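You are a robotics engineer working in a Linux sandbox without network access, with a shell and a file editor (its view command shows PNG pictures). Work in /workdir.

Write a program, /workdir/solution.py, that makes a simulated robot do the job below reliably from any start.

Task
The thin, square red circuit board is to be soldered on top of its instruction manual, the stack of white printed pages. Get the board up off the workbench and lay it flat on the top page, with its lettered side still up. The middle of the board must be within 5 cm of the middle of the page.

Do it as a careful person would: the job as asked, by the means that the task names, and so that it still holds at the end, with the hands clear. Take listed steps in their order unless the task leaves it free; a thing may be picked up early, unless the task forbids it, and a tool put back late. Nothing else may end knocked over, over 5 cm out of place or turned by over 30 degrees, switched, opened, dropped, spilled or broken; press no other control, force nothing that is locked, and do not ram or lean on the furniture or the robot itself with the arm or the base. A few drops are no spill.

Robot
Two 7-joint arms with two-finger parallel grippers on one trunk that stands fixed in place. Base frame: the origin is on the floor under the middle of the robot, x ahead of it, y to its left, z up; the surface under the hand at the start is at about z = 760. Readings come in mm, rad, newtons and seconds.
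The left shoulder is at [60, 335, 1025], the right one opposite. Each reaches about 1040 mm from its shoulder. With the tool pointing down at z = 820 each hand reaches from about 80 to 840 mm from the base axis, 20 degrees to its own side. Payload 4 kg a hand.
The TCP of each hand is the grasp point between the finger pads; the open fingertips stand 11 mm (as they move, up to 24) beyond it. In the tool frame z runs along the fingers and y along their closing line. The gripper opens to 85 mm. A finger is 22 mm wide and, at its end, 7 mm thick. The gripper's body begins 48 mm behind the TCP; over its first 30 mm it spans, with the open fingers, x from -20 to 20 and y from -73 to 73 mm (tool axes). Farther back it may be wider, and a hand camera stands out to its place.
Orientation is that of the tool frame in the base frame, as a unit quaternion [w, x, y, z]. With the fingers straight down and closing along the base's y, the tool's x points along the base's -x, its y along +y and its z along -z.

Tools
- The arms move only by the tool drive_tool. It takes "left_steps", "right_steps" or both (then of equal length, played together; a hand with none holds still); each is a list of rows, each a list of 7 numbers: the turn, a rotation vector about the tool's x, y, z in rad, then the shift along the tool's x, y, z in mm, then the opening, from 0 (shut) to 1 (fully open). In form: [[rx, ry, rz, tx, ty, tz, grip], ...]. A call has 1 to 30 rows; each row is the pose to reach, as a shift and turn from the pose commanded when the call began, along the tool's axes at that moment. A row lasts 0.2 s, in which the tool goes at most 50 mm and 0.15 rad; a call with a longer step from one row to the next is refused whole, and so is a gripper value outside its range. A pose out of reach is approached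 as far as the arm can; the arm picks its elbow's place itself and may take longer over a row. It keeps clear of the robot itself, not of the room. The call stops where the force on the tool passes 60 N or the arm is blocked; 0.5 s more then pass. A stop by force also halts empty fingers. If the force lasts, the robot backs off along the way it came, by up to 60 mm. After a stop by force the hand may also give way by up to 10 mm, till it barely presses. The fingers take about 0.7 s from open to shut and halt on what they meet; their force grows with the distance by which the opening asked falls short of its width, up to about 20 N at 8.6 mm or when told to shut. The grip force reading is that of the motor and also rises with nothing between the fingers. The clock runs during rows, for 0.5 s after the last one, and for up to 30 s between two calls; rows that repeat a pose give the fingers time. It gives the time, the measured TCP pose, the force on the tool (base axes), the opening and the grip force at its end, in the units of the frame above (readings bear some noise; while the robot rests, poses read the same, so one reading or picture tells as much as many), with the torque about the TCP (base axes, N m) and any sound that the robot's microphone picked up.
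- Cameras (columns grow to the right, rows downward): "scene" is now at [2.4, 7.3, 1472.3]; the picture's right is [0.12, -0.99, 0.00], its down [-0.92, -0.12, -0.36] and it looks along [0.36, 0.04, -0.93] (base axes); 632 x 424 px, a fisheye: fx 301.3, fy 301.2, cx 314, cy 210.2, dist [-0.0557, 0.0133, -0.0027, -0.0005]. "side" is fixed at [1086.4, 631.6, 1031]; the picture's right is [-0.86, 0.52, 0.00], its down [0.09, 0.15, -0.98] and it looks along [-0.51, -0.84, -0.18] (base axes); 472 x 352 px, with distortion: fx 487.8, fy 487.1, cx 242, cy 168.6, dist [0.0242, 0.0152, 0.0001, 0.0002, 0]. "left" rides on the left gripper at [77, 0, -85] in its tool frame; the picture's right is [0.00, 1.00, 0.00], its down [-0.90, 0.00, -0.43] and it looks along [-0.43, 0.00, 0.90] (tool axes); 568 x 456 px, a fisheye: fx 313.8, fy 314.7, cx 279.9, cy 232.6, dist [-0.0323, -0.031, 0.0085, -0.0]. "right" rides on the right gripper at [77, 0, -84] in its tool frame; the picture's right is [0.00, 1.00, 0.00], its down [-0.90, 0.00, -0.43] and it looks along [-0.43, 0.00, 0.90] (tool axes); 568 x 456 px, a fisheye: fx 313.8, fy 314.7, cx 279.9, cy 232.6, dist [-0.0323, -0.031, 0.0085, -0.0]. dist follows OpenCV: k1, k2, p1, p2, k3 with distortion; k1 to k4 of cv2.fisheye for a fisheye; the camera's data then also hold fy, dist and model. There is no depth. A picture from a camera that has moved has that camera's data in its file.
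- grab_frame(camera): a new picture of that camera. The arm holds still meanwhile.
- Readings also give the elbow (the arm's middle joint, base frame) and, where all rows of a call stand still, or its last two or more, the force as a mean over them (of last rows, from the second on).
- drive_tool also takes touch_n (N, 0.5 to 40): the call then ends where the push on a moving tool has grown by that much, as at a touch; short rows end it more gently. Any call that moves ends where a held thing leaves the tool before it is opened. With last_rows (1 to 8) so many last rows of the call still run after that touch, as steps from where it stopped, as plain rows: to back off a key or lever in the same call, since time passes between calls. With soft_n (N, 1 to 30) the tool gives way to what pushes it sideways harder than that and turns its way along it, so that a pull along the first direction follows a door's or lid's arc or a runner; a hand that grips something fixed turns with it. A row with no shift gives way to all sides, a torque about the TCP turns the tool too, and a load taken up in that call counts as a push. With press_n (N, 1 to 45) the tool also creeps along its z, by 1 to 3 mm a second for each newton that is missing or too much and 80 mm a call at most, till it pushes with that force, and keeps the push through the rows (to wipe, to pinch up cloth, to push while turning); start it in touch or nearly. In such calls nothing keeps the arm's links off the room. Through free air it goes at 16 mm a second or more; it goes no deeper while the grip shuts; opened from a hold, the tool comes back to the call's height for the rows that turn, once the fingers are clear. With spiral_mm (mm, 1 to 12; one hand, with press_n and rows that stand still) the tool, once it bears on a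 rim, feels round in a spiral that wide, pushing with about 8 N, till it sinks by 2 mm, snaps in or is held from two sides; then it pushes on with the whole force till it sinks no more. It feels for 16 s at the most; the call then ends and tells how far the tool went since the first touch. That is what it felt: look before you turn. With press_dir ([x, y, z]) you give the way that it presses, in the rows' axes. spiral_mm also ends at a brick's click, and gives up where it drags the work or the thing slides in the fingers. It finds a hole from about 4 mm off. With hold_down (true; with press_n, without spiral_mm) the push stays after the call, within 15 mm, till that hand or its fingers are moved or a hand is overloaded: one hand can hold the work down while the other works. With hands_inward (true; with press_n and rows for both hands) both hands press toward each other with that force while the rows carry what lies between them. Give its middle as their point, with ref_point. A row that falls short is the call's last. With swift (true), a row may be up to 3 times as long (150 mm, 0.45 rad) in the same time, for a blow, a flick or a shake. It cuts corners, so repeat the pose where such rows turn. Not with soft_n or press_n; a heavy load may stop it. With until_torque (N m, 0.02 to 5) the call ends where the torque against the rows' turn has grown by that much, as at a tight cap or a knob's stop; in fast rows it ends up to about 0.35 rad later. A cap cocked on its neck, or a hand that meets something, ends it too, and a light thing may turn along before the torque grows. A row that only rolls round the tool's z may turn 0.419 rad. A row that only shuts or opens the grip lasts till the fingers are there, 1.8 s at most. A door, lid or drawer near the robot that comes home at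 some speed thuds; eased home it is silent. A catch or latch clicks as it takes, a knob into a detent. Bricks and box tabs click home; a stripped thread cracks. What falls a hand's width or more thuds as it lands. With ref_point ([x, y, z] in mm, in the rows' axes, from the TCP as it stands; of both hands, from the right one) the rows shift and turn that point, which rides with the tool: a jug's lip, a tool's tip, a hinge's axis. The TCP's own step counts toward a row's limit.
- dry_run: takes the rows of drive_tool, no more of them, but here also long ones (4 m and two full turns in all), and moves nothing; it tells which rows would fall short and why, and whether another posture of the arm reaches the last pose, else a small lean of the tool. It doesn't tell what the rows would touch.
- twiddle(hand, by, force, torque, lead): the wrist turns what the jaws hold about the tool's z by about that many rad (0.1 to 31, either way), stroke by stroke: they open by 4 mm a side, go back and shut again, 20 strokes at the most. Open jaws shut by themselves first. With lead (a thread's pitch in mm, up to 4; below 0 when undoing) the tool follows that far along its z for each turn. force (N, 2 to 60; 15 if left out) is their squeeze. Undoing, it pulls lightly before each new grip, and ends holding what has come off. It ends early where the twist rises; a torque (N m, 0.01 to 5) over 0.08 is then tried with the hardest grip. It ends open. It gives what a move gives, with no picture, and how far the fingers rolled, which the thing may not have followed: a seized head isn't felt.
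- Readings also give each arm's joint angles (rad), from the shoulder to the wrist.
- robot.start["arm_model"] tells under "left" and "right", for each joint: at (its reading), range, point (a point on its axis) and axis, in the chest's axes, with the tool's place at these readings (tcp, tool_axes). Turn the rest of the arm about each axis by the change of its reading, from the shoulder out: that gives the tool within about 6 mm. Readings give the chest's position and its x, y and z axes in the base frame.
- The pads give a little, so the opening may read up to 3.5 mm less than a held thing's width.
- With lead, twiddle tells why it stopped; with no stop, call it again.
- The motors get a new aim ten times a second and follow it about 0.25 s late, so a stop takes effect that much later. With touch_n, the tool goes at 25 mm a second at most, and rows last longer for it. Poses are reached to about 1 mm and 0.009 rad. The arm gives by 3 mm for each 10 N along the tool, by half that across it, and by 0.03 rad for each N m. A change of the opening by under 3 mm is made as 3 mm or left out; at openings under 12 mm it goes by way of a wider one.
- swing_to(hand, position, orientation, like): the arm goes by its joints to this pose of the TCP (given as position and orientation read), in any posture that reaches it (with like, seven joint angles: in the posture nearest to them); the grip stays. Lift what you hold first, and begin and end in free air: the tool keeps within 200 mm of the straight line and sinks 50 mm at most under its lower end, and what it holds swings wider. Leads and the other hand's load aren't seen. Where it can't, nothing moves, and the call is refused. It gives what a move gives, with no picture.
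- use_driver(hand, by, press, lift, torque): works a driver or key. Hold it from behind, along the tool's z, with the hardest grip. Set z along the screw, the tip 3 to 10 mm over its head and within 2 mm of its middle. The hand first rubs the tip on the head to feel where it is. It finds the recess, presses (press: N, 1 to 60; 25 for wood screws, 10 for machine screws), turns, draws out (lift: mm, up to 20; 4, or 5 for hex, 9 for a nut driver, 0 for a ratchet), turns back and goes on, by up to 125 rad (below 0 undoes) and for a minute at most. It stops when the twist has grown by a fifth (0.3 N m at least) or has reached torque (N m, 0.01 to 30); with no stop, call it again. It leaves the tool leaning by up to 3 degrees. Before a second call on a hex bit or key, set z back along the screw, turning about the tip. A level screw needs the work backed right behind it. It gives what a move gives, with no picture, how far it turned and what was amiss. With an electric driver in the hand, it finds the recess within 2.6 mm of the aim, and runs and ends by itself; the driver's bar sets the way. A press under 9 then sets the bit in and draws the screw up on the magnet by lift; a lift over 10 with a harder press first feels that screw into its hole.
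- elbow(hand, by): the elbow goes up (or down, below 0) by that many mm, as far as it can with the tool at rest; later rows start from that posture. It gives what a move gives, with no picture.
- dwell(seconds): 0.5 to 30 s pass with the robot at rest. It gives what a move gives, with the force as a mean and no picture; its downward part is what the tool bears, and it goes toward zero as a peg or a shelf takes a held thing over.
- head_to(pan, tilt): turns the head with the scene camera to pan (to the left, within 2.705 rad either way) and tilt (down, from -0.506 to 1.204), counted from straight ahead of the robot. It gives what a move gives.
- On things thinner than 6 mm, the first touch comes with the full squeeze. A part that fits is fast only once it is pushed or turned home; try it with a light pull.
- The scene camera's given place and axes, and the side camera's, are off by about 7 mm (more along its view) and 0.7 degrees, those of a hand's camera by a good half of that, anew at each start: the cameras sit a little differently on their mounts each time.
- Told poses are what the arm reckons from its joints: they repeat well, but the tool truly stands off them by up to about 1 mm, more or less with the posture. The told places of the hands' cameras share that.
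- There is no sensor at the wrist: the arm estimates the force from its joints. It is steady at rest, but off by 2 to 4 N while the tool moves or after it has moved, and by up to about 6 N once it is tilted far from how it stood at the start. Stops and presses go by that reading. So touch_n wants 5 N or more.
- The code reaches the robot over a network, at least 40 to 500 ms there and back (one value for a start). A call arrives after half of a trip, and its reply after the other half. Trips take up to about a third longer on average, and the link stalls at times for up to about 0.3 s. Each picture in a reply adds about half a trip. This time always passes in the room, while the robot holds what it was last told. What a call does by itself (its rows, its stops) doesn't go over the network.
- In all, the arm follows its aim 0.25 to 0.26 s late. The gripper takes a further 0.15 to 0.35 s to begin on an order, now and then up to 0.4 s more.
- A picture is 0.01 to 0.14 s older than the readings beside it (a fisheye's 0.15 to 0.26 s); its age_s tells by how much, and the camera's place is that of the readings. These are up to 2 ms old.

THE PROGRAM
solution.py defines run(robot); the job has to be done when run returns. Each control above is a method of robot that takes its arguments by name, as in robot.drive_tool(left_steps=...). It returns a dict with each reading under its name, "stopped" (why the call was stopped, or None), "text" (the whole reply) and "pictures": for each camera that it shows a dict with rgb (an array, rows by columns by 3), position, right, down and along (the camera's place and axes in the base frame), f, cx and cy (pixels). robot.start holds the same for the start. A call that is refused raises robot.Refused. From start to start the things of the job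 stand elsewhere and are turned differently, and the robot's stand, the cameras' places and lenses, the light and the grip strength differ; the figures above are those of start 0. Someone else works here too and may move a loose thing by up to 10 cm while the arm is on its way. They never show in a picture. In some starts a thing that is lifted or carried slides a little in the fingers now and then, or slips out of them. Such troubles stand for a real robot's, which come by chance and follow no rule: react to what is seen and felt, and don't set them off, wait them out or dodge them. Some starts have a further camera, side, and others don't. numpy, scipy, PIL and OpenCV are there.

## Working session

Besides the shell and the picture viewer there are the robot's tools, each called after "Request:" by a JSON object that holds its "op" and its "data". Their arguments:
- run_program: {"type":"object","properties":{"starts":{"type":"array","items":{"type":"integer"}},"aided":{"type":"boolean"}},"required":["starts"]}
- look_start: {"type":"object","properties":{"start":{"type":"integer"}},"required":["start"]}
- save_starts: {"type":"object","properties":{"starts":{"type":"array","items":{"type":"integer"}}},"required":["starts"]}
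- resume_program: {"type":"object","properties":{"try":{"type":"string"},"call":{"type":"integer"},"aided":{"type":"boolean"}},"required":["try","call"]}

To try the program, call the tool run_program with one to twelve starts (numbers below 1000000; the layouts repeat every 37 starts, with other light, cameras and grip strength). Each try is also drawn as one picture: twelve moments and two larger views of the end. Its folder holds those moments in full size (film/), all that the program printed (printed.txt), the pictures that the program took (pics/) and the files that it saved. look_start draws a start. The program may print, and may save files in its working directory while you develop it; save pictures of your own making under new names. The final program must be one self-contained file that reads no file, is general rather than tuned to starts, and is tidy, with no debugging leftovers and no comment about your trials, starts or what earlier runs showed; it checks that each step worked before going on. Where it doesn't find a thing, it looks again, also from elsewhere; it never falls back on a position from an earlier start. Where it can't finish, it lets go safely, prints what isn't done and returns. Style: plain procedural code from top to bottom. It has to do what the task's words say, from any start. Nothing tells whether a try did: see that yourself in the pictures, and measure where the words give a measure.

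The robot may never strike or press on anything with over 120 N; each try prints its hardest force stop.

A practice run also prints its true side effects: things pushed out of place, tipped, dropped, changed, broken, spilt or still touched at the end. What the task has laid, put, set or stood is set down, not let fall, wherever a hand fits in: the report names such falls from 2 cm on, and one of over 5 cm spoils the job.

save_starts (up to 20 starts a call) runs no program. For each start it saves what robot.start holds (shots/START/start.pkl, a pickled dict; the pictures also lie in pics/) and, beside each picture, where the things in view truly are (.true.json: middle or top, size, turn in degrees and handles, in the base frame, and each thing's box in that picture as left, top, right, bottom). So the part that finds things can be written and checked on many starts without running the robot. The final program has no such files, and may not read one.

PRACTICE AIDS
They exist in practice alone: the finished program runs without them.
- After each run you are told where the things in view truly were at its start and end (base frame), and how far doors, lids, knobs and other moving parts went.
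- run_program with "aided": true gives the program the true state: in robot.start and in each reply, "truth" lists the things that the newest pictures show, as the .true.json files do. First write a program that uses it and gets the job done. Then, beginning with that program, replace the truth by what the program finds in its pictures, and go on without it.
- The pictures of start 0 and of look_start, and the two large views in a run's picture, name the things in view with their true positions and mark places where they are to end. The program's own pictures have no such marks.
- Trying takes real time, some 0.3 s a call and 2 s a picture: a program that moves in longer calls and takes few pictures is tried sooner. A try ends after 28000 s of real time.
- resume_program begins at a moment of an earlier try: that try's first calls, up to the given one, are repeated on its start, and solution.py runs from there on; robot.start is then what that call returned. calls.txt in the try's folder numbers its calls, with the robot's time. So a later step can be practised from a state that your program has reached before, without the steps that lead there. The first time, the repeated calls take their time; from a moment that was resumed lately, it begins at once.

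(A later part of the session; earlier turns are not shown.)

Request:
{"op": "run_program", "data": {"starts": [1,2,3,5,9,16], "aided": true}}

```text
start 1: the program ran to its end; ended at 108 s after 58 calls; force stops 0; side effects: none; picture: runs/008_start1/film.png
truly, at the start (base frame, mm): heater board middle [464.0, 216.0, 761.0], turned 163.0 degrees; stack of printed pages middle [795.0, -10.0, 762.0], turned -178.0 degrees; black test lead middle [680.0, 358.0, 766.0]; red test lead middle [699.0, 366.0, 768.0]; black parts tray middle [700.0, 200.0, 768.0], turned -90.0 degrees; three-pin header middle [689.0, 175.0, 766.0], turned 31.0 degrees; tweezers middle [502.0, 442.0, 765.0], turned -90.0 degrees; tweezer leg middle [498.0, 432.0, 765.0], turned to -0.0 degrees (shut 0.0, open 4.0); three-pin header middle [711.0, 197.0, 766.0], turned -6.0 degrees; piece of solder wire middle [705.0, -145.0, 760.0], turned -2.0 degrees; black test probe middle [815.0, 300.0, 766.0], turned 180.0 degrees; red test probe middle [815.0, 335.0, 766.0], turned 180.0 degrees; iron rest middle [740.0, -265.0, 793.0], turned -90.0 degrees; brass wool tip cleaner middle [685.0, -345.0, 781.0], turned -90.0 degrees; solder reel middle [771.0, -191.0, 774.0], turned -168.0 degrees; instruction page middle [792.0, -11.0, 765.0], its own corners [[927.0, 102.0, 765.0], [648.0, 91.0, 765.0], [657.0, -125.0, 765.0], [936.0, -114.0, 765.0]], 100% lying open
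truly, at the end (base frame, mm): heater board middle [792.0, -8.0, 766.0], turned 125.0 degrees; stack of printed pages middle [795.0, -10.0, 762.0], turned -178.0 degrees; tweezer leg middle [498.0, 432.0, 765.0], turned to -0.0 degrees (shut 0.0, open 4.0); tweezers middle [502.0, 442.0, 765.0], turned -90.0 degrees; piece of solder wire middle [705.0, -145.0, 760.0], turned -2.0 degrees; solder reel middle [771.0, -191.0, 774.0], turned -168.0 degrees; instruction page middle [792.0, -12.0, 765.0], its own corners [[927.0, 102.0, 765.0], [648.0, 90.0, 765.0], [657.0, -126.0, 765.0], [937.0, -114.0, 765.0]], 100% lying open; instruction page middle [799.0, -13.0, 765.0], its own corners [[935.0, 100.0, 765.0], [655.0, 90.0, 765.0], [663.0, -126.0, 765.0], [943.0, -116.0, 765.0]], 100% lying open; black test lead middle [680.0, 358.0, 766.0]; iron rest middle [740.0, -265.0, 793.0], turned -90.0 degrees; red test lead middle [699.0, 366.0, 768.0]; near clip jaw middle [916.0, 119.0, 855.0], turned to -0.0 degrees (shut 0.0, open 22.0); black parts tray middle [700.0, 200.0, 768.0], turned -90.0 degrees; near crocodile clip middle [912.0, 123.0, 844.0], turned to -0.0 degrees (shut -70.0, open 70.0); three-pin header middle [689.0, 175.0, 766.0], turned 31.0 degrees; brass wool tip cleaner middle [685.0, -345.0, 781.0], turned -90.0 degrees
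truly, parts that move: tweezer leg turns from 0 (shut) to 4 (open) degrees: -0 at the start, -0 to -0 on the way, -0 at the end; hot plate switch slides from 0 (shut) to 12 (open) mm: 0 at the start, 0 to 0 on the way, 0 at the end; near clip jaw turns from 0 (shut) to 22 (open) degrees: -0 at the start, -0 to -0 on the way, -0 at the end; near crocodile clip turns from -70 (shut) to 70 (open) degrees: -0 at the start, -0 to -0 on the way, -0 at the end; near arm link turns from -60 (shut) to 60 (open) degrees: -0 at the start, -0 to -0 on the way, -0 at the end; cross bar turns from -90 (shut) to 90 (open) degrees: 0 at the start, 0 to 0 on the way, 0 at the end; magnifier arm turns from -50 (shut) to 50 (open) degrees: -0 at the start, -0 to -0 on the way, -0 at the end
13.9 q [-1.4, 1.5, -0.2, 1.8, -0.8, 1.3, -1.6] ez 1064  
38 drive l 12 {} t 65.6 [372.8, 426.3, 822.1] F [-0.7, 1.1, -1.8] g 1.6 14.8 q [-1.3, 1.0, -0.2, 2.1, -0.9, 1.0, -1.7] ez 1260  
   # lifted scene None {} ([414.0, 403.0, 803.0], 125.0, 25, [781.0, 824.0])
40 drive l 20 {} t 70.6 [560.4, 110.6, 822.6] F [-0.4, 1.1, -0.6] g 1.6 14.3 q [-0.5, 1.1, -0.6, 2.0, -1.5, 0.6, -1.7] ez 1211  
   # held right err [-1.1  1.9  0.4] 0.6 true [594.0, 77.0, 803.0] 110.0 {'fill': 0.66, 'size': 99.7}
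   # page right err [ 0.1 -1.8  3. ] true [795.0, -10.0, 762.0] -178.0 {'page': 0.92}
43 drive l 11 {} t 74.3 [755.6, 9.9, 821.7] F [-0.1, 0.6, -0.7] g 1.6 14.2 q [-0.2, 1.2, -0.7, 1.5, -1.9, 0.3, -1.8] ez 1164  
   # held right err [ 0.3 -0.7 -0.4] 0.0 true [796.0, -14.0, 802.0] 125.0 {'fill': 0.64, 'size': 99.38}
   # page right err [ 0.1 -1.8  3. ] true [795.0, -10.0, 762.0] -178.0 {'page': 0.8}
46 drive l 5 {'touch_n': 7} t 76.7 [754.2, 13.2, 809.2] F [-1.0, 1.6, -0.3] g 1.6 14.4 q [-0.2, 1.3, -0.7, 1.5, -1.9, 0.4, -1.8] ez 1156  
   # down scene None {} ([795.0, -11.0, 790.0], 125.0, 25, [768.0, 811.0])
48 drive l 1 {} t 78.8 [754.3, 13.1, 809.5] F [-0.6, 1.3, -0.7] g 12.8 0.4 q [-0.2, 1.3, -0.7, 1.5, -1.9, 0.3, -1.8] ez 1158  
49 drive l 1 {} t 80.0 [754.3, 13.1, 809.4] F [-0.7, 1.3, -0.7] g 19.2 0.5 q [-0.2, 1.3, -0.7, 1.5, -1.9, 0.3, -1.8] ez 1158  
50 drive l 1 {} t 81.3 [754.2, 13.1, 809.4] F [-0.6, 1.3, -0.8] g 26.0 0.1 q [-0.2, 1.3, -0.7, 1.5, -1.9, 0.3, -1.8] ez 1158  
51 drive l 5 {'touch_n': 7} t 83.0 [752.4, 16.2, 797.8] F [0.2, 1.0, 0.2] g 26.0 0.7 q [-0.2, 1.2, -0.7, 1.4, -1.6, 0.2, -2.1] ez 1168  
52 drive l 6 {'touch_n': 7} t 84.9 [747.5, 23.5, 799.6] F [-0.9, 0.5, -0.7] g 26.0 0.2 q [0.0, 1.1, -0.3, 1.4, -1.2, 0.3, -2.7] ez 1231  
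53 drive l 12 {'touch_n': 7} t 88.0 [727.4, 50.7, 799.4] F [-1.0, -0.8, -1.4] g 26.0 0.1 q [0.0, 1.0, -0.3, 1.5, -1.2, 0.4, -2.8] ez 1251  
54 drive l 4 {} t 89.5 [727.5, 51.0, 814.1] F [-1.5, 0.4, -0.9] g 26.0 0.1 q [0.0, 1.0, -0.2, 1.5, -1.2, 0.4, -2.8] ez 1262  
55 drive l 4 {} t 91.0 [727.1, 50.8, 919.6] F [-0.7, 0.2, -1.1] g 26.0 0.0 q [0.3, 0.8, 0.2, 1.4, -1.2, 0.7, -3.1] ez 1320  
56 swing l 0 {} t 107.2 [480.1, 339.3, 1010.4] F [-0.6, 0.2, -0.8] g 26.0 0.1 q [-0.6, 0.4, -0.8, 1.6, 0.3, 1.3, 2.3] ez 1414  
   # page right err [ 0.1 -1.8  3. ] true [795.0, -10.0, 762.0] -178.0 {'page': 0.96}
   # board right err [ 0.8 -0.6 -1. ] 0.6 true [792.0, -8.0, 766.0] 125.0 {'fill': 0.72, 'size': 98.79}
off by 3.935041736283561

start 2: the program ran to its end; ended at 23 s after 17 calls; force stops 0; side effects: none; picture: runs/008_start2/film.png
truly, at the start (base frame, mm): heater board middle [460.0, -101.0, 761.0], turned 97.0 degrees; stack of printed pages middle [795.0, -60.0, 762.0], turned -178.0 degrees; tweezers middle [502.0, 392.0, 765.0], turned -90.0 degrees; tweezer leg middle [498.0, 382.0, 765.0], turned to -0.0 degrees (shut 0.0, open 4.0); three-pin header middle [689.0, 125.0, 766.0], turned 31.0 degrees; black parts tray middle [700.0, 150.0, 768.0], turned -90.0 degrees; black test lead middle [680.0, 308.0, 766.0]; red test lead middle [699.0, 316.0, 768.0]; black test probe middle [815.0, 250.0, 766.0], turned 180.0 degrees; brass wool tip cleaner middle [685.0, -395.0, 781.0], turned -90.0 degrees; red test probe middle [815.0, 285.0, 766.0], turned 180.0 degrees; piece of solder wire middle [705.0, -195.0, 760.0], turned -2.0 degrees; iron rest middle [740.0, -315.0, 793.0], turned -90.0 degrees; multimeter dial middle [822.0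, 380.0, 798.0], turned to 0.0 degrees (shut 0.0, open 135.0); solder wick reel middle [683.0, -506.0, 764.0], turned -80.0 degrees; multimeter middle [830.0, 380.0, 782.0], turned -90.0 degrees
truly, at the end (base frame, mm): heater board middle [455.0, -102.0, 761.0], turned 96.0 degrees; stack of printed pages middle [795.0, -60.0, 762.0], turned -178.0 degrees; tweezer leg middle [498.0, 382.0, 765.0], turned to -0.0 degrees (shut 0.0, open 4.0); tweezers middle [502.0, 392.0, 765.0], turned -90.0 degrees; brass wool tip cleaner middle [685.0, -395.0, 781.0], turned -90.0 degrees; solder wick reel middle [683.0, -506.0, 764.0], turned -80.0 degrees; black test lead middle [680.0, 308.0, 766.0]; red test lead middle [699.0, 316.0, 768.0]; iron rest middle [740.0, -315.0, 793.0], turned -90.0 degrees; flux jar lid middle [700.0, -620.0, 792.0], turned -90.0 degrees; flux jar middle [700.0, -620.0, 777.0], turned -90.0 degrees; piece of solder wire middle [705.0, -195.0, 760.0], turned -2.0 degrees; black parts tray middle [700.0, 150.0, 768.0], turned -90.0 degrees; three-pin header middle [689.0, 125.0, 766.0], turned 31.0 degrees; multimeter dial middle [822.0, 380.0, 798.0], turned to 0.0 degrees (shut 0.0, open 135.0); red test probe middle [815.0, 285.0, 766.0], turned 180.0 degrees
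truly, parts that move: tweezer leg turns from 0 (shut) to 4 (open) degrees: -0 at the start, -0 to -0 on the way, -0 at the end; multimeter dial turns from 0 (shut) to 135 (open) degrees: 0 at the start, 0 to 0 on the way, 0 at the end
1 swing l 0 {} t 1.7 [479.8, 340.4, 1010.2] F [1.7, -1.3, 0.6] g 85.2 0.0 q [-0.6, 0.4, -0.8, 1.6, 0.3, 1.3, 2.3] ez 1414  
2 swing r 0 {} t 4.4 [479.5, -340.0, 1010.0] F [0.9, 0.1, 0.1] g 85.2 0.1 q [-0.6, 0.4, -0.8, 1.6, 0.3, 1.3, 2.3] ez 1414  
6 drive r 8 {} t 8.6 [476.0, -98.5, 920.8] F [0.7, -0.6, -0.5] g 50.4 0.0 q [0.1, 0.6, -0.7, 1.6, 0.4, 1.1, 1.7] ez 1370  
   # board right err [ 1.6 -2.8  0.6] -0.3 true [460.0, -101.0, 761.0] 97.0 {'fill': 0.7, 'size': 99.14, 'page': 0.84}
   # edge right (array([ 381.7, -103.8,  760. ]), array([1., 0., 0.])) {'edge': 0.36} ([460.0, -101.0, 761.0], 97.0, 0, [760.0, 762.0])
8 drive r 9 {} t 11.6 [470.9, -95.9, 795.1] F [0.0, -0.6, 1.0] g 50.4 0.0 q [0.1, 0.8, -0.7, 1.7, 0.7, 0.9, 2.1] ez 1305  
9 drive r 14 {'touch_n': 6} t 14.1 [471.1, -95.8, 782.6] F [0.1, -0.3, 1.6] g 50.4 0.2 q [0.1, 0.9, -0.7, 1.7, 0.7, 0.8, 2.1] ez 1299 stopped in row 9 (right hand): the force on the tool changed by as much as was asked; the comma 
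   # board right err [ 4.5 -0.   0.6] -0.5 true [460.0, -101.0, 761.0] 97.0 {'fill': 0.62, 'size': 101.1}
11 drive r 5 {'press_n': 10} t 16.6 [471.6, -95.7, 782.2] F [-0.1, -0.4, 8.3] g 50.1 0.2 q [0.1, 0.9, -0.7, 1.7, 0.8, 0.8, 2.1] ez 1300  
12 drive r 4 {'press_n': 10} t 17.4 [471.1, -96.0, 783.1] F [-0.5, 0.3, 0.1] g 50.1 0.0 q [0.1, 0.9, -0.7, 1.7, 0.8, 0.8, 2.1] ez 1301 stopped in row 1 (right hand): the held thing left the tool; the commanded pose is now the meas 
13 drive r 4 {} t 18.9 [471.5, -95.7, 798.9] F [0.9, -0.3, -0.2] g 50.1 0.1 q [0.1, 0.8, -0.7, 1.7, 0.7, 0.9, 2.1] ez 1309  
14 drive r 4 {} t 20.3 [471.4, -97.2, 919.8] F [0.3, -0.5, -0.1] g 50.1 0.0 q [-0.0, 0.7, -0.9, 1.6, 0.6, 1.1, 2.3] ez 1356  
15 drive r 9 {} t 22.9 [428.8, -404.7, 921.3] F [0.4, -0.1, 0.0] g 50.1 0.1 q [-0.8, 0.4, -0.8, 1.9, 0.4, 1.0, 2.4] ez 1408  
   # board right None {'fill': 0.0} ([455.0, -102.0, 761.0], 96.0, 0, [760.0, 762.0])
Setback: the board is not under the hand
   # setback scene None {} ([455.0, -102.0, 761.0], 96.0, 0, [760.0, 762.0])

start 3: the program ran to its end; ended at 146 s after 70 calls; force stops 0; side effects: none; picture: runs/008_start3/film.png
truly, at the start (base frame, mm): heater board middle [523.0, 97.0, 761.0], turned 114.0 degrees; stack of printed pages middle [795.0, -10.0, 762.0], turned -178.0 degrees; two-pin header middle [686.0, 223.0, 766.0], turned -43.0 degrees; three-pin header middle [689.0, 175.0, 766.0], turned 31.0 degrees; black parts tray middle [700.0, 200.0, 768.0], turned -90.0 degrees; three-pin header middle [711.0, 197.0, 766.0], turned -6.0 degrees; two-pin header middle [711.0, 226.0, 766.0], turned -80.0 degrees; two-pin header middle [714.0, 175.0, 766.0], turned -90.0 degrees; black test lead middle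 [680.0, 358.0, 766.0]; tweezers middle [502.0, 442.0, 765.0], turned -90.0 degrees; tweezer leg middle [498.0, 432.0, 765.0], turned to -0.0 degrees (shut 0.0, open 4.0); piece of solder wire middle [705.0, -145.0, 760.0], turned -2.0 degrees; red test lead middle [699.0, 366.0, 768.0]; brass wool tip cleaner middle [685.0, -345.0, 781.0], turned -90.0 degrees; iron rest middle [740.0, -265.0, 793.0], turned -90.0 degrees; black test probe middle [815.0, 300.0, 766.0], turned 180.0 degrees
truly, at the end (base frame, mm): heater board middle [800.0, -19.0, 766.0], turned 125.0 degrees; stack of printed pages middle [795.0, -10.0, 762.0], turned -178.0 degrees; tweezer leg middle [498.0, 432.0, 765.0], turned to -0.0 degrees (shut 0.0, open 4.0); tweezers middle [502.0, 442.0, 765.0], turned -90.0 degrees; piece of solder wire middle [705.0, -145.0, 760.0], turned -2.0 degrees; instruction page middle [805.0, -28.0, 765.0], its own corners [[933.0, 93.0, 765.0], [655.0, 65.0, 765.0], [678.0, -150.0, 765.0], [956.0, -121.0, 765.0]], 100% lying open; instruction page middle [812.0, -29.0, 765.0], its own corners [[941.0, 91.0, 765.0], [663.0, 65.0, 765.0], [683.0, -150.0, 764.0], [961.0, -123.0, 765.0]], 100% lying open; solder reel middle [771.0, -191.0, 774.0], turned -168.0 degrees; black test lead middle [680.0, 358.0, 766.0]; red test lead middle [699.0, 366.0, 768.0]; iron rest middle [740.0, -265.0, 793.0], turned -90.0 degrees; two-pin header middle [686.0, 223.0, 766.0], turned -43.0 degrees; two-pin header middle [711.0, 226.0, 766.0], turned -80.0 degrees; near clip jaw middle [916.0, 119.0, 855.0], turned to -0.0 degrees (shut 0.0, open 22.0); black parts tray middle [700.0, 200.0, 768.0], turned -90.0 degrees; three-pin header middle [689.0, 175.0, 766.0],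 turned 31.0 degrees
truly, parts that move: tweezer leg turns from 0 (shut) to 4 (open) degrees: -0 at the start, -0 to -0 on the way, -0 at the end; near clip jaw turns from 0 (shut) to 22 (open) degrees: -0 at the start, -0 to -0 on the way, -0 at the end; near crocodile clip turns from -70 (shut) to 70 (open) degrees: -0 at the start, -0 to -0 on the way, -0 at the end; near arm link turns from -60 (shut) to 60 (open) degrees: -0 at the start, -0 to -0 on the way, -0 at the end; cross bar turns from -90 (shut) to 90 (open) degrees: 0 at the start, 0 to 0 on the way, 0 at the end
g 1.5 18.1 q [-0.6, 1.1, -0.6, 2.0, -1.5, 0.6, -1.7] ez 1213  
   # held right err [-2.4 -1.7  1.4] 3.8 true [574.0, 85.0, 797.0] 106.0 {'fill': 0.67, 'size': 100.05}
   # page right err [-0.2 -6.3  3. ] true [795.0, -10.0, 762.0] -178.0 {'page': 0.92}
52 drive l 12 {} t 105.5 [752.4, 16.3, 827.0] F [2.6, 0.7, -1.2] g 1.5 18.2 q [-0.2, 1.2, -0.7, 1.5, -1.9, 0.3, -1.8] ez 1170  
   # held right err [-3.9 -6.3  4.7] 3.4 true [795.0, -27.0, 793.0] 125.0 {'fill': 0.66, 'size': 96.9}
   # page right err [  8.6 -13.5   3. ] true [795.0, -10.0, 762.0] -178.0 {'page': 0.64}
55 drive l 1 {} t 108.1 [765.0, 25.4, 832.3] F [2.7, 0.9, -0.5] g 1.5 17.6 q [-0.2, 1.2, -0.7, 1.4, -1.7, 0.3, -1.9] ez 1165  
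   # held right err [-3.3 -5.9  5.2] 2.3 true [807.0, -18.0, 798.0] 125.0 {'fill': 0.66, 'size': 96.39}
   # page right err [  0.7 -14.3   3. ] true [795.0, -10.0, 762.0] -178.0 {'page': 0.54}
58 drive l 6 {'touch_n': 7} t 111.6 [757.1, 24.9, 819.2] F [2.9, 1.1, -0.1] g 1.5 17.8 q [-0.2, 1.3, -0.7, 1.5, -1.8, 0.3, -1.8] ez 1160  
   # down scene None {} ([800.0, -19.0, 788.0], 125.0, 26, [765.0, 811.0])
60 drive l 1 {} t 114.2 [757.0, 25.6, 819.2] F [2.9, 0.9, -0.3] g 12.8 0.2 q [-0.2, 1.3, -0.7, 1.5, -1.8, 0.3, -1.8] ez 1159  
61 drive l 1 {} t 115.7 [757.0, 25.5, 819.2] F [3.0, 0.9, -0.3] g 19.1 0.3 q [-0.2, 1.3, -0.7, 1.5, -1.8, 0.3, -1.8] ez 1159  
62 drive l 1 {} t 117.0 [757.0, 25.5, 819.1] F [3.0, 0.9, -0.3] g 26.0 0.1 q [-0.2, 1.3, -0.7, 1.5, -1.8, 0.3, -1.8] ez 1159  
63 drive l 7 {'touch_n': 7} t 119.3 [755.1, 28.9, 799.3] F [1.8, 0.7, -0.9] g 26.0 0.1 q [-0.2, 1.2, -0.7, 1.4, -1.5, 0.2, -2.2] ez 1174  
64 drive l 6 {'touch_n': 7} t 121.5 [749.9, 34.4, 798.7] F [1.9, 0.7, -1.4] g 26.0 0.0 q [0.0, 1.1, -0.3, 1.4, -1.2, 0.4, -2.8] ez 1232  
65 drive l 12 {'touch_n': 7} t 124.7 [731.2, 62.6, 800.2] F [1.9, 1.4, -0.9] g 26.0 0.1 q [0.0, 1.0, -0.2, 1.4, -1.2, 0.4, -2.8] ez 1252  
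66 drive l 4 {} t 126.4 [731.0, 62.6, 814.9] F [1.5, 1.8, -1.0] g 26.0 0.1 q [0.0, 1.0, -0.2, 1.4, -1.2, 0.4, -2.8] ez 1263  
67 drive l 4 {} t 128.2 [732.0, 62.2, 920.1] F [1.4, 0.1, -0.5] g 26.0 0.0 q [0.3, 0.8, 0.2, 1.4, -1.2, 0.7, -3.1] ez 1320  
68 swing l 0 {} t 144.7 [480.3, 339.7, 1010.0] F [1.6, 0.7, -0.1] g 26.0 0.0 q [-0.6, 0.4, -0.8, 1.6, 0.3, 1.3, 2.3] ez 1414  
   # page right err [ 10.7 -21.5   3. ] true [795.0, -10.0, 762.0] -178.0 {'page': 0.56}
   # board right err [ 1.6 -4.  -1. ] 0.6 true [800.0, -19.0, 766.0] 125.0 {'fill': 0.7, 'size': 99.36}
off by 9.446087567345385

start 5: the program ran to its end; ended at 119 s after 62 calls; force stops 0; side effects: none; picture: runs/008_start5/film.png
truly, at the start (base frame, mm): heater board middle [487.0, 98.0, 761.0], turned 21.0 degrees; stack of printed pages middle [795.0, -10.0, 762.0], turned -178.0 degrees; piece of solder wire middle [705.0, -145.0, 760.0], turned -2.0 degrees; brass wool tip cleaner middle [685.0, -345.0, 781.0], turned -90.0 degrees; tweezer leg middle [498.0, 432.0, 765.0], turned to -0.0 degrees (shut 0.0, open 4.0); tweezers middle [502.0, 442.0, 765.0], turned -90.0 degrees; iron rest middle [740.0, -265.0, 793.0], turned -90.0 degrees; two-pin header middle [686.0, 223.0, 766.0], turned -43.0 degrees; black test lead middle [680.0, 358.0, 766.0]; three-pin header middle [689.0, 175.0, 766.0], turned 31.0 degrees; black parts tray middle [700.0, 200.0, 768.0], turned -90.0 degrees; red test lead middle [699.0, 366.0, 768.0]; three-pin header middle [711.0, 197.0, 766.0], turned -6.0 degrees; solder wick reel middle [683.0, -456.0, 764.0], turned -80.0 degrees; solder reel middle [771.0, -191.0, 774.0], turned -168.0 degrees; instruction page middle [792.0,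 -11.0, 765.0], its own corners [[927.0, 102.0, 765.0], [648.0, 91.0, 765.0], [657.0, -125.0, 765.0], [936.0, -114.0, 765.0]], 100% lying open
truly, at the end (base frame, mm): heater board middle [791.0, -11.0, 766.0], turned 36.0 degrees; stack of printed pages middle [795.0, -10.0, 762.0], turned -178.0 degrees; tweezer leg middle [498.0, 432.0, 765.0], turned to -0.0 degrees (shut 0.0, open 4.0); tweezers middle [502.0, 442.0, 765.0], turned -90.0 degrees; piece of solder wire middle [705.0, -145.0, 760.0], turned -2.0 degrees; instruction page middle [793.0, -13.0, 765.0], its own corners [[928.0, 101.0, 765.0], [649.0, 89.0, 765.0], [658.0, -126.0, 765.0], [937.0, -114.0, 765.0]], 100% lying open; instruction page middle [799.0, -14.0, 765.0], its own corners [[935.0, 99.0, 765.0], [656.0, 89.0, 765.0], [664.0, -127.0, 765.0], [943.0, -117.0, 765.0]], 100% lying open; solder reel middle [771.0, -191.0, 774.0], turned -168.0 degrees; black test lead middle [680.0, 358.0, 766.0]; red test lead middle [699.0, 366.0, 768.0]; iron rest middle [740.0, -265.0, 793.0], turned -90.0 degrees; two-pin header middle [686.0, 223.0, 766.0], turned -43.0 degrees; near clip jaw middle [916.0, 119.0, 855.0], turned to -0.0 degrees (shut 0.0, open 22.0); near crocodile clip middle [912.0, 123.0, 844.0], turned to -0.0 degrees (shut -70.0, open 70.0); black parts tray middle [700.0, 200.0, 768.0], turned -90.0 degrees; three-pin header middle [689.0, 175.0, 766.0], turned 31.0 degrees
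truly, parts that move: tweezer leg turns from 0 (shut) to 4 (open) degrees: -0 at the start, -0 to -0 on the way, -0 at the end; near clip jaw turns from 0 (shut) to 22 (open) degrees: -0 at the start, -0 to -0 on the way, -0 at the end; near crocodile clip turns from -70 (shut) to 70 (open) degrees: -0 at the start, -0 to -0 on the way, -0 at the end; near arm link turns from -60 (shut) to 60 (open) degrees: -0 at the start, -0 to -0 on the way, -0 at the end; cross bar turns from -90 (shut) to 90 (open) degrees: 0 at the start, 0 to 0 on the way, 0 at the end
7.1 q [-1.4, 1.5, -0.2, 1.8, -0.8, 1.3, -1.6] ez 1067  
42 drive l 12 {} t 75.9 [372.8, 429.6, 822.3] F [1.8, -1.2, -1.5] g 1.6 26.7 q [-1.3, 1.0, -0.2, 2.1, -0.9, 1.1, -1.7] ez 1261  
   # lifted scene None {} ([415.0, 405.0, 802.0], 35.0, 25, [780.0, 824.0])
44 drive l 19 {} t 80.8 [541.8, 134.1, 820.6] F [2.5, -0.6, 2.4] g 1.6 26.9 q [-0.6, 1.1, -0.6, 2.0, -1.5, 0.6, -1.7] ez 1222  
   # held right err [-0.8 -4.  -1.7] -0.9 true [576.0, 100.0, 800.0] 21.0 {'fill': 0.73, 'size': 100.85}
   # page right err [ 0.1 -6.4  3. ] true [795.0, -10.0, 762.0] -178.0 {'page': 0.72}
47 drive l 13 {} t 85.1 [752.5, 11.6, 824.0] F [1.7, -1.6, -0.1] g 1.6 26.8 q [-0.2, 1.2, -0.7, 1.5, -1.9, 0.4, -1.8] ez 1174  
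   # held right err [ 2.4 -4.  -2.9] -0.2 true [795.0, -13.0, 804.0] 36.0 {'fill': 0.7, 'size': 101.94}
   # page right err [ 0.1 -6.4  3. ] true [795.0, -10.0, 762.0] -178.0 {'page': 0.72}
50 drive l 5 {'touch_n': 7} t 87.7 [750.1, 11.6, 812.0] F [1.3, -0.4, 2.1] g 1.6 27.1 q [-0.2, 1.2, -0.6, 1.5, -1.9, 0.4, -1.8] ez 1167  
   # down scene None {} ([793.0, -13.0, 792.0], 36.0, 25, [770.0, 814.0])
52 drive l 1 {} t 89.3 [750.2, 11.8, 812.3] F [1.3, -0.4, 2.3] g 12.7 0.1 q [-0.2, 1.2, -0.6, 1.5, -1.9, 0.4, -1.8] ez 1167  
53 drive l 1 {} t 90.5 [750.2, 11.7, 812.2] F [1.4, -0.5, 2.3] g 18.7 0.1 q [-0.2, 1.2, -0.6, 1.5, -1.9, 0.4, -1.8] ez 1167  
54 drive l 1 {} t 91.8 [750.2, 11.7, 812.1] F [1.5, -0.5, 2.3] g 26.0 0.1 q [-0.2, 1.2, -0.6, 1.5, -1.9, 0.4, -1.8] ez 1167  
55 drive l 5 {'touch_n': 7} t 93.5 [747.5, 15.7, 797.5] F [1.4, -1.8, 0.7] g 26.0 0.1 q [-0.2, 1.2, -0.7, 1.4, -1.6, 0.2, -2.0] ez 1173  
56 drive l 6 {'touch_n': 7} t 95.5 [743.9, 21.6, 799.3] F [0.4, -2.5, -0.2] g 26.0 0.5 q [0.0, 1.1, -0.3, 1.4, -1.2, 0.3, -2.7] ez 1231  
57 drive l 12 {'touch_n': 7} t 98.6 [723.3, 48.9, 799.4] F [0.6, -2.7, 0.0] g 26.0 0.1 q [0.0, 1.0, -0.3, 1.5, -1.2, 0.3, -2.8] ez 1252  
58 drive l 4 {} t 100.3 [723.2, 48.6, 814.3] F [-0.6, -0.9, -0.9] g 26.0 0.1 q [0.0, 1.0, -0.3, 1.5, -1.2, 0.4, -2.8] ez 1264  
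59 drive l 4 {} t 102.1 [723.5, 48.1, 920.0] F [0.8, -1.6, -0.5] g 26.0 0.1 q [0.3, 0.8, 0.2, 1.4, -1.2, 0.7, -3.1] ez 1325  
60 swing l 0 {} t 118.3 [479.9, 340.0, 1010.3] F [0.5, 0.1, -0.9] g 26.0 0.0 q [-0.6, 0.4, -0.8, 1.6, 0.3, 1.3, 2.3] ez 1414  
   # page right err [ 0.1 -6.4  3. ] true [795.0, -10.0, 762.0] -178.0 {'page': 0.84}
   # board right err [ 1.4 -4.9 -1. ] 0.7 true [791.0, -11.0, 766.0] 36.0 {'fill': 0.76, 'size': 100.29}
off by 2.6950639899647504

start 9: the program ran to its end; ended at 116 s after 58 calls; force stops 0; side effects: tweezers was pushed out of place; picture: runs/008_start9/film.png
truly, at the start (base frame, mm): heater board middle [589.0, 122.0, 761.0], turned -24.0 degrees; stack of printed pages middle [795.0, -59.0, 762.0], turned -178.0 degrees; piece of solder wire middle [705.0, -195.0, 760.0], turned -2.0 degrees; tweezers middle [502.0, 392.0, 765.0], turned -90.0 degrees; tweezer leg middle [498.0, 383.0, 765.0], turned to -0.0 degrees (shut 0.0, open 4.0); three-pin header middle [689.0, 125.0, 766.0], turned 31.0 degrees; black parts tray middle [700.0, 150.0, 768.0], turned -90.0 degrees; black test lead middle [680.0, 308.0, 766.0]; three-pin header middle [711.0, 147.0, 766.0], turned -6.0 degrees; red test lead middle [699.0, 316.0, 768.0]; iron rest middle [740.0, -315.0, 793.0], turned -90.0 degrees; instruction page middle [792.0, -61.0, 765.0], its own corners [[927.0, 52.0, 765.0], [648.0, 41.0, 765.0], [657.0, -175.0, 765.0], [936.0, -164.0, 765.0]], 100% lying open; solder reel middle [771.0, -241.0, 774.0], turned -168.0 degrees; brass wool tip cleaner middle [685.0, -395.0, 781.0], turned -90.0 degrees; instruction page middle [799.0, -63.0, 765.0], its own corners [[935.0, 50.0, 765.0], [655.0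, 41.0, 765.0], [663.0, -175.0, 765.0], [942.0, -166.0, 765.0]], 100% lying open; black test probe middle [815.0, 250.0, 766.0], turned 180.0 degrees
truly, at the end (base frame, mm): heater board middle [794.0, -59.0, 766.0], turned -54.0 degrees; stack of printed pages middle [795.0, -59.0, 762.0], turned -178.0 degrees; tweezers middle [510.0, 446.0, 765.0], turned -131.0 degrees; tweezer leg middle [500.0, 442.0, 765.0], turned to -0.0 degrees (shut 0.0, open 4.0); piece of solder wire middle [705.0, -195.0, 760.0], turned -2.0 degrees; instruction page middle [792.0, -62.0, 765.0], its own corners [[927.0, 52.0, 765.0], [648.0, 39.0, 765.0], [658.0, -176.0, 765.0], [937.0, -164.0, 765.0]], 100% lying open; instruction page middle [799.0, -63.0, 765.0], its own corners [[934.0, 50.0, 765.0], [655.0, 39.0, 765.0], [664.0, -177.0, 765.0], [943.0, -166.0, 765.0]], 100% lying open; solder reel middle [771.0, -241.0, 774.0], turned -168.0 degrees; black test lead middle [680.0, 308.0, 766.0]; red test lead middle [699.0, 316.0, 768.0]; iron rest middle [740.0, -315.0, 793.0], turned -90.0 degrees; near clip jaw middle [916.0, 70.0, 855.0], turned to -0.0 degrees (shut 0.0, open 22.0); near crocodile clip middle [912.0, 73.0, 844.0], turned to -0.0 degrees (shut -70.0, open 70.0); near arm link middle [917.0, 85.0, 822.0], turned to -0.0 degrees (shut -60.0, open 60.0); black parts tray middle [700.0, 150.0, 768.0], turned -90.0 degrees; brass wool tip cleaner middle [685.0, -395.0, 781.0], turned -90.0 degrees
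truly, parts that move: tweezer leg turns from 0 (shut) to 4 (open) degrees: -0 at the start, -0 to -0 on the way, -0 at the end; multimeter dial turns from 0 (shut) to 135 (open) degrees: 0 at the start, 0 to 0 on the way, 0 at the end; near crocodile clip turns from -70 (shut) to 70 (open) degrees: -0 at the start, -0 to -0 on the way, -0 at the end; near clip jaw turns from 0 (shut) to 22 (open) degrees: -0 at the start, -0 to -0 on the way, -0 at the end; near arm link turns from -60 (shut) to 60 (open) degrees: -0 at the start, -0 to -0 on the way, -0 at the end; cross bar turns from -90 (shut) to 90 (open) degrees: 0 at the start, 0 to 0 on the way, 0 at the end; magnifier arm turns from -50 (shut) to 50 (open) degrees: -0 at the start, -0 to -0 on the way, -0 at the end
4, 1.5, -0.2, 1.8, -0.8, 1.3, -1.6] ez 1063  
38 drive l 12 {} t 75.2 [372.3, 419.6, 822.4] F [0.3, -1.3, -0.2] g 1.5 32.1 q [-1.3, 1.0, -0.2, 2.1, -0.9, 1.0, -1.7] ez 1261  
   # lifted scene None {} ([412.0, 394.0, 802.0], -55.0, 25, [780.0, 824.0])
40 drive l 20 {} t 80.4 [548.6, 92.0, 821.4] F [2.3, -0.1, -0.2] g 1.5 32.2 q [-0.5, 1.1, -0.7, 2.0, -1.7, 0.5, -1.6] ez 1206  
   # held right err [-3.6 -2.2  1. ] 0.0 true [581.0, 58.0, 800.0] -69.0 {'fill': 0.69, 'size': 99.16}
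   # page right err [-6.  -5.4  3. ] true [795.0, -59.0, 762.0] -178.0 {'page': 0.96}
43 drive l 13 {} t 84.8 [752.0, -36.9, 821.5] F [2.7, -0.8, 0.9] g 1.5 32.4 q [-0.1, 1.2, -0.7, 1.4, -2.0, 0.3, -1.7] ez 1163  
   # held right err [-5.5 -3.6 -0.1] -0.0 true [792.0, -62.0, 801.0] -55.0 {'fill': 0.68, 'size': 98.99}
   # page right err [-6.  -5.4  3. ] true [795.0, -59.0, 762.0] -178.0 {'page': 0.78}
46 drive l 5 {'touch_n': 7} t 87.7 [754.6, -35.3, 809.3] F [2.0, -0.8, 0.6] g 1.5 32.6 q [-0.1, 1.3, -0.7, 1.4, -2.1, 0.3, -1.6] ez 1157  
   # down scene None {} ([795.0, -61.0, 789.0], -54.0, 25, [766.0, 811.0])
48 drive l 1 {} t 89.7 [754.4, -35.6, 809.6] F [2.0, -0.9, 0.8] g 12.8 0.0 q [-0.1, 1.3, -0.7, 1.4, -2.1, 0.3, -1.6] ez 1157  
49 drive l 1 {} t 91.1 [754.4, -35.6, 809.5] F [1.9, -0.9, 0.9] g 18.7 0.4 q [-0.1, 1.3, -0.7, 1.4, -2.1, 0.3, -1.6] ez 1157  
50 drive l 1 {} t 92.5 [754.4, -35.6, 809.4] F [1.9, -0.9, 0.7] g 26.0 0.3 q [-0.1, 1.3, -0.7, 1.4, -2.1, 0.3, -1.6] ez 1157  
51 drive l 5 {'touch_n': 7} t 94.3 [751.9, -31.7, 799.0] F [1.6, 0.2, 1.1] g 26.0 0.4 q [-0.1, 1.3, -0.7, 1.4, -2.0, 0.1, -1.7] ez 1160  
52 drive l 6 {'touch_n': 7} t 96.3 [747.4, -25.8, 799.2] F [1.8, -2.1, 0.2] g 26.0 0.1 q [-0.2, 1.3, -1.0, 1.3, -2.0, -0.3, -1.6] ez 1140  
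53 drive l 12 {'touch_n': 7} t 99.5 [729.0, 2.4, 800.2] F [2.1, -1.0, 0.7] g 26.0 0.0 q [-0.2, 1.2, -1.0, 1.4, -2.0, -0.3, -1.7] ez 1163  
54 drive l 4 {} t 101.1 [728.4, 2.8, 814.9] F [0.9, -0.6, -0.1] g 26.0 0.1 q [-0.2, 1.2, -1.0, 1.4, -2.0, -0.3, -1.7] ez 1170  
55 drive l 4 {} t 102.7 [728.3, 2.2, 920.2] F [1.9, -0.9, 0.8] g 26.0 0.0 q [-0.2, 1.1, -1.2, 1.3, -2.1, -0.5, -1.6] ez 1212  
56 swing l 0 {} t 114.7 [480.2, 339.9, 1010.1] F [0.5, -1.4, -0.6] g 26.0 0.1 q [-0.6, 0.4, -0.8, 1.6, 0.3, 1.3, 2.3] ez 1414  
   # page right err [-6.  -5.4  3. ] true [795.0, -59.0, 762.0] -178.0 {'page': 0.95}
   # board right err [-3.9 -3.5 -1. ] -0.2 true [794.0, -59.0, 766.0] -54.0 {'fill': 0.73, 'size': 98.77}
off by 2.136774327393675

start 16: the program ran to its end; ended at 116 s after 58 calls; force stops 0; side effects: none; picture: runs/008_start16/film.png
truly, at the start (base frame, mm): heater board middle [632.0, 224.0, 761.0], turned -173.0 degrees; stack of printed pages middle [789.0, 42.0, 762.0], turned -1.0 degrees; tweezer leg middle [548.0, 482.0, 765.0], turned to -0.0 degrees (shut 0.0, open 4.0); tweezers middle [552.0, 492.0, 765.0], turned -90.0 degrees; black test lead middle [730.0, 408.0, 766.0]; red test lead middle [749.0, 416.0, 768.0]; black parts tray middle [750.0, 250.0, 768.0], turned -90.0 degrees; three-pin header middle [739.0, 225.0, 766.0], turned 31.0 degrees; black test probe middle [865.0, 350.0, 766.0], turned 180.0 degrees; red test probe middle [865.0, 385.0, 766.0], turned 180.0 degrees; piece of solder wire middle [755.0, -95.0, 760.0], turned -2.0 degrees; multimeter dial middle [872.0, 480.0, 798.0], turned to 0.0 degrees (shut 0.0, open 135.0); multimeter middle [880.0, 480.0, 782.0], turned -90.0 degrees; brass wool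 tip cleaner middle [735.0, -295.0, 781.0], turned -90.0 degrees; instruction page middle [785.0, 46.0, 765.0], its own corners [[643.0, -59.0, 765.0], [922.0, -66.0, 765.0], [927.0, 150.0, 765.0], [648.0, 157.0, 765.0]], 100% lying open
truly, at the end (base frame, mm): heater board middle [787.0, 46.0, 766.0], turned -145.0 degrees; stack of printed pages middle [789.0, 42.0, 762.0], turned -1.0 degrees; tweezer leg middle [548.0, 482.0, 765.0], turned to -0.0 degrees (shut 0.0, open 4.0); tweezers middle [552.0, 492.0, 765.0], turned -90.0 degrees; instruction page middle [786.0, 45.0, 765.0], its own corners [[644.0, -60.0, 765.0], [923.0, -67.0, 765.0], [928.0, 149.0, 765.0], [649.0, 156.0, 765.0]], 100% lying open; piece of solder wire middle [755.0, -95.0, 760.0], turned -2.0 degrees; instruction page middle [793.0, 43.0, 765.0], its own corners [[651.0, -63.0, 765.0], [931.0, -67.0, 765.0], [934.0, 148.0, 765.0], [655.0, 153.0, 765.0]], 100% lying open; solder reel middle [821.0, -141.0, 774.0], turned -168.0 degrees; iron rest middle [790.0, -215.0, 793.0], turned -90.0 degrees; black test lead middle [730.0, 408.0, 766.0]; two-pin header middle [736.0, 273.0, 766.0], turned -43.0 degrees; red test lead middle [749.0, 416.0, 768.0]; near crocodile clip middle [962.0, 173.0, 844.0], turned to -0.0 degrees (shut -70.0, open 70.0); black parts tray middle [750.0, 250.0, 768.0], turned -90.0 degrees; two-pin header middle [761.0, 276.0, 766.0], turned -80.0 degrees; brass wool tip cleaner middle [735.0, -295.0, 781.0], turned -90.0 degrees
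truly, parts that move: tweezer leg turns from 0 (shut) to 4 (open) degrees: -0 at the start, -0 to -0 on the way, -0 at the end; multimeter dial turns from 0 (shut) to 135 (open) degrees: 0 at the start, 0 to 0 on the way, 0 at the end; hot plate switch slides from 0 (shut) to 12 (open) mm: 0 at the start, 0 to 0 on the way, 0 at the end; near crocodile clip turns from -70 (shut) to 70 (open) degrees: -0 at the start, -0 to -0 on the way, -0 at the end; near arm link turns from -60 (shut) to 60 (open) degrees: -0 at the start, -0 to -0 on the way, -0 at the end; cross bar turns from -90 (shut) to 90 (open) degrees: 0 at the start, 0 to 0 on the way, 0 at the end
 1.6 26.5 q [-1.4, 1.5, -0.3, 1.8, -0.8, 1.3, -1.7] ez 1059  
38 drive l 12 {} t 73.3 [421.7, 422.7, 822.1] F [-0.7, 0.4, -1.1] g 1.6 27.0 q [-1.2, 1.0, -0.3, 2.1, -1.0, 1.0, -1.8] ez 1256  
   # lifted scene None {} ([462.0, 398.0, 802.0], -145.0, 25, [780.0, 824.0])
40 drive l 15 {} t 77.5 [563.1, 189.3, 821.9] F [-0.3, 0.9, 0.5] g 1.6 27.2 q [-0.7, 1.1, -0.5, 1.9, -1.2, 0.7, -1.9] ez 1223  
   # held right err [-1.2 -4.7 -1.3] -0.2 true [596.0, 155.0, 801.0] -160.0 {'fill': 0.7, 'size': 100.85}
   # page right err [ 2.  -5.7  3. ] true [789.0, 42.0, 762.0] -1.0 {'page': 0.88}
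43 drive l 12 {} t 81.5 [750.2, 66.2, 824.1] F [-0.8, 0.5, 0.3] g 1.6 27.2 q [-0.3, 1.2, -0.7, 1.5, -1.7, 0.4, -1.9] ez 1172  
   # held right err [ 2.5 -6.5 -3. ] -0.5 true [791.0, 42.0, 804.0] -145.0 {'fill': 0.7, 'size': 101.32}
   # page right err [ 2.  -5.7  3. ] true [789.0, 42.0, 762.0] -1.0 {'page': 0.76}
46 drive l 5 {'touch_n': 7} t 84.0 [747.6, 67.6, 812.5] F [0.6, 0.9, 0.5] g 1.6 26.6 q [-0.3, 1.2, -0.7, 1.5, -1.8, 0.4, -1.8] ez 1166  
   # down scene None {} ([788.0, 43.0, 792.0], -145.0, 25, [770.0, 814.0])
48 drive l 1 {} t 85.8 [747.7, 67.6, 812.6] F [0.6, 1.0, 0.6] g 12.8 0.3 q [-0.3, 1.2, -0.7, 1.5, -1.8, 0.4, -1.8] ez 1166  
49 drive l 1 {} t 87.1 [747.7, 67.6, 812.5] F [0.6, 0.9, 0.6] g 18.8 0.1 q [-0.3, 1.2, -0.7, 1.5, -1.8, 0.4, -1.8] ez 1166  
50 drive l 1 {} t 88.7 [747.7, 67.6, 812.5] F [0.6, 0.9, 0.6] g 26.0 0.3 q [-0.3, 1.2, -0.7, 1.5, -1.8, 0.4, -1.8] ez 1166  
51 drive l 5 {'touch_n': 7} t 90.4 [746.1, 71.4, 798.3] F [0.0, 0.0, 0.7] g 26.0 0.2 q [-0.3, 1.2, -0.6, 1.5, -1.5, 0.3, -2.2] ez 1187  
52 drive l 6 {'touch_n': 7} t 92.4 [740.0, 78.1, 798.0] F [-0.1, 0.4, 1.1] g 26.0 0.1 q [-0.1, 1.0, -0.3, 1.5, -1.2, 0.4, -2.7] ez 1240  
53 drive l 11 {'touch_n': 7} t 95.4 [721.1, 104.5, 800.2] F [0.5, 0.8, -0.5] g 26.0 0.1 q [-0.1, 1.0, -0.3, 1.5, -1.2, 0.4, -2.7] ez 1259  
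54 drive l 4 {} t 96.9 [720.9, 104.4, 815.1] F [-0.4, 0.9, -0.5] g 26.0 0.0 q [-0.1, 1.0, -0.3, 1.5, -1.2, 0.4, -2.8] ez 1269  
55 drive l 3 {} t 98.4 [720.7, 104.2, 920.2] F [-0.1, 2.3, -0.9] g 26.0 0.0 q [0.0, 0.8, -0.1, 1.5, -1.0, 0.6, -3.1] ez 1331  
56 swing l 0 {} t 114.7 [480.3, 340.0, 1010.2] F [-0.1, 0.3, 0.3] g 26.0 0.0 q [-0.6, 0.4, -0.8, 1.6, 0.3, 1.3, 2.3] ez 1414  
   # page right err [ 2.  -5.7  3. ] true [789.0, 42.0, 762.0] -1.0 {'page': 0.93}
   # board right err [ 0.9 -7.4 -1. ] 0.8 true [787.0, 46.0, 766.0] -145.0 {'fill': 0.75, 'size': 100.17}
off by 3.8451606280910284
```

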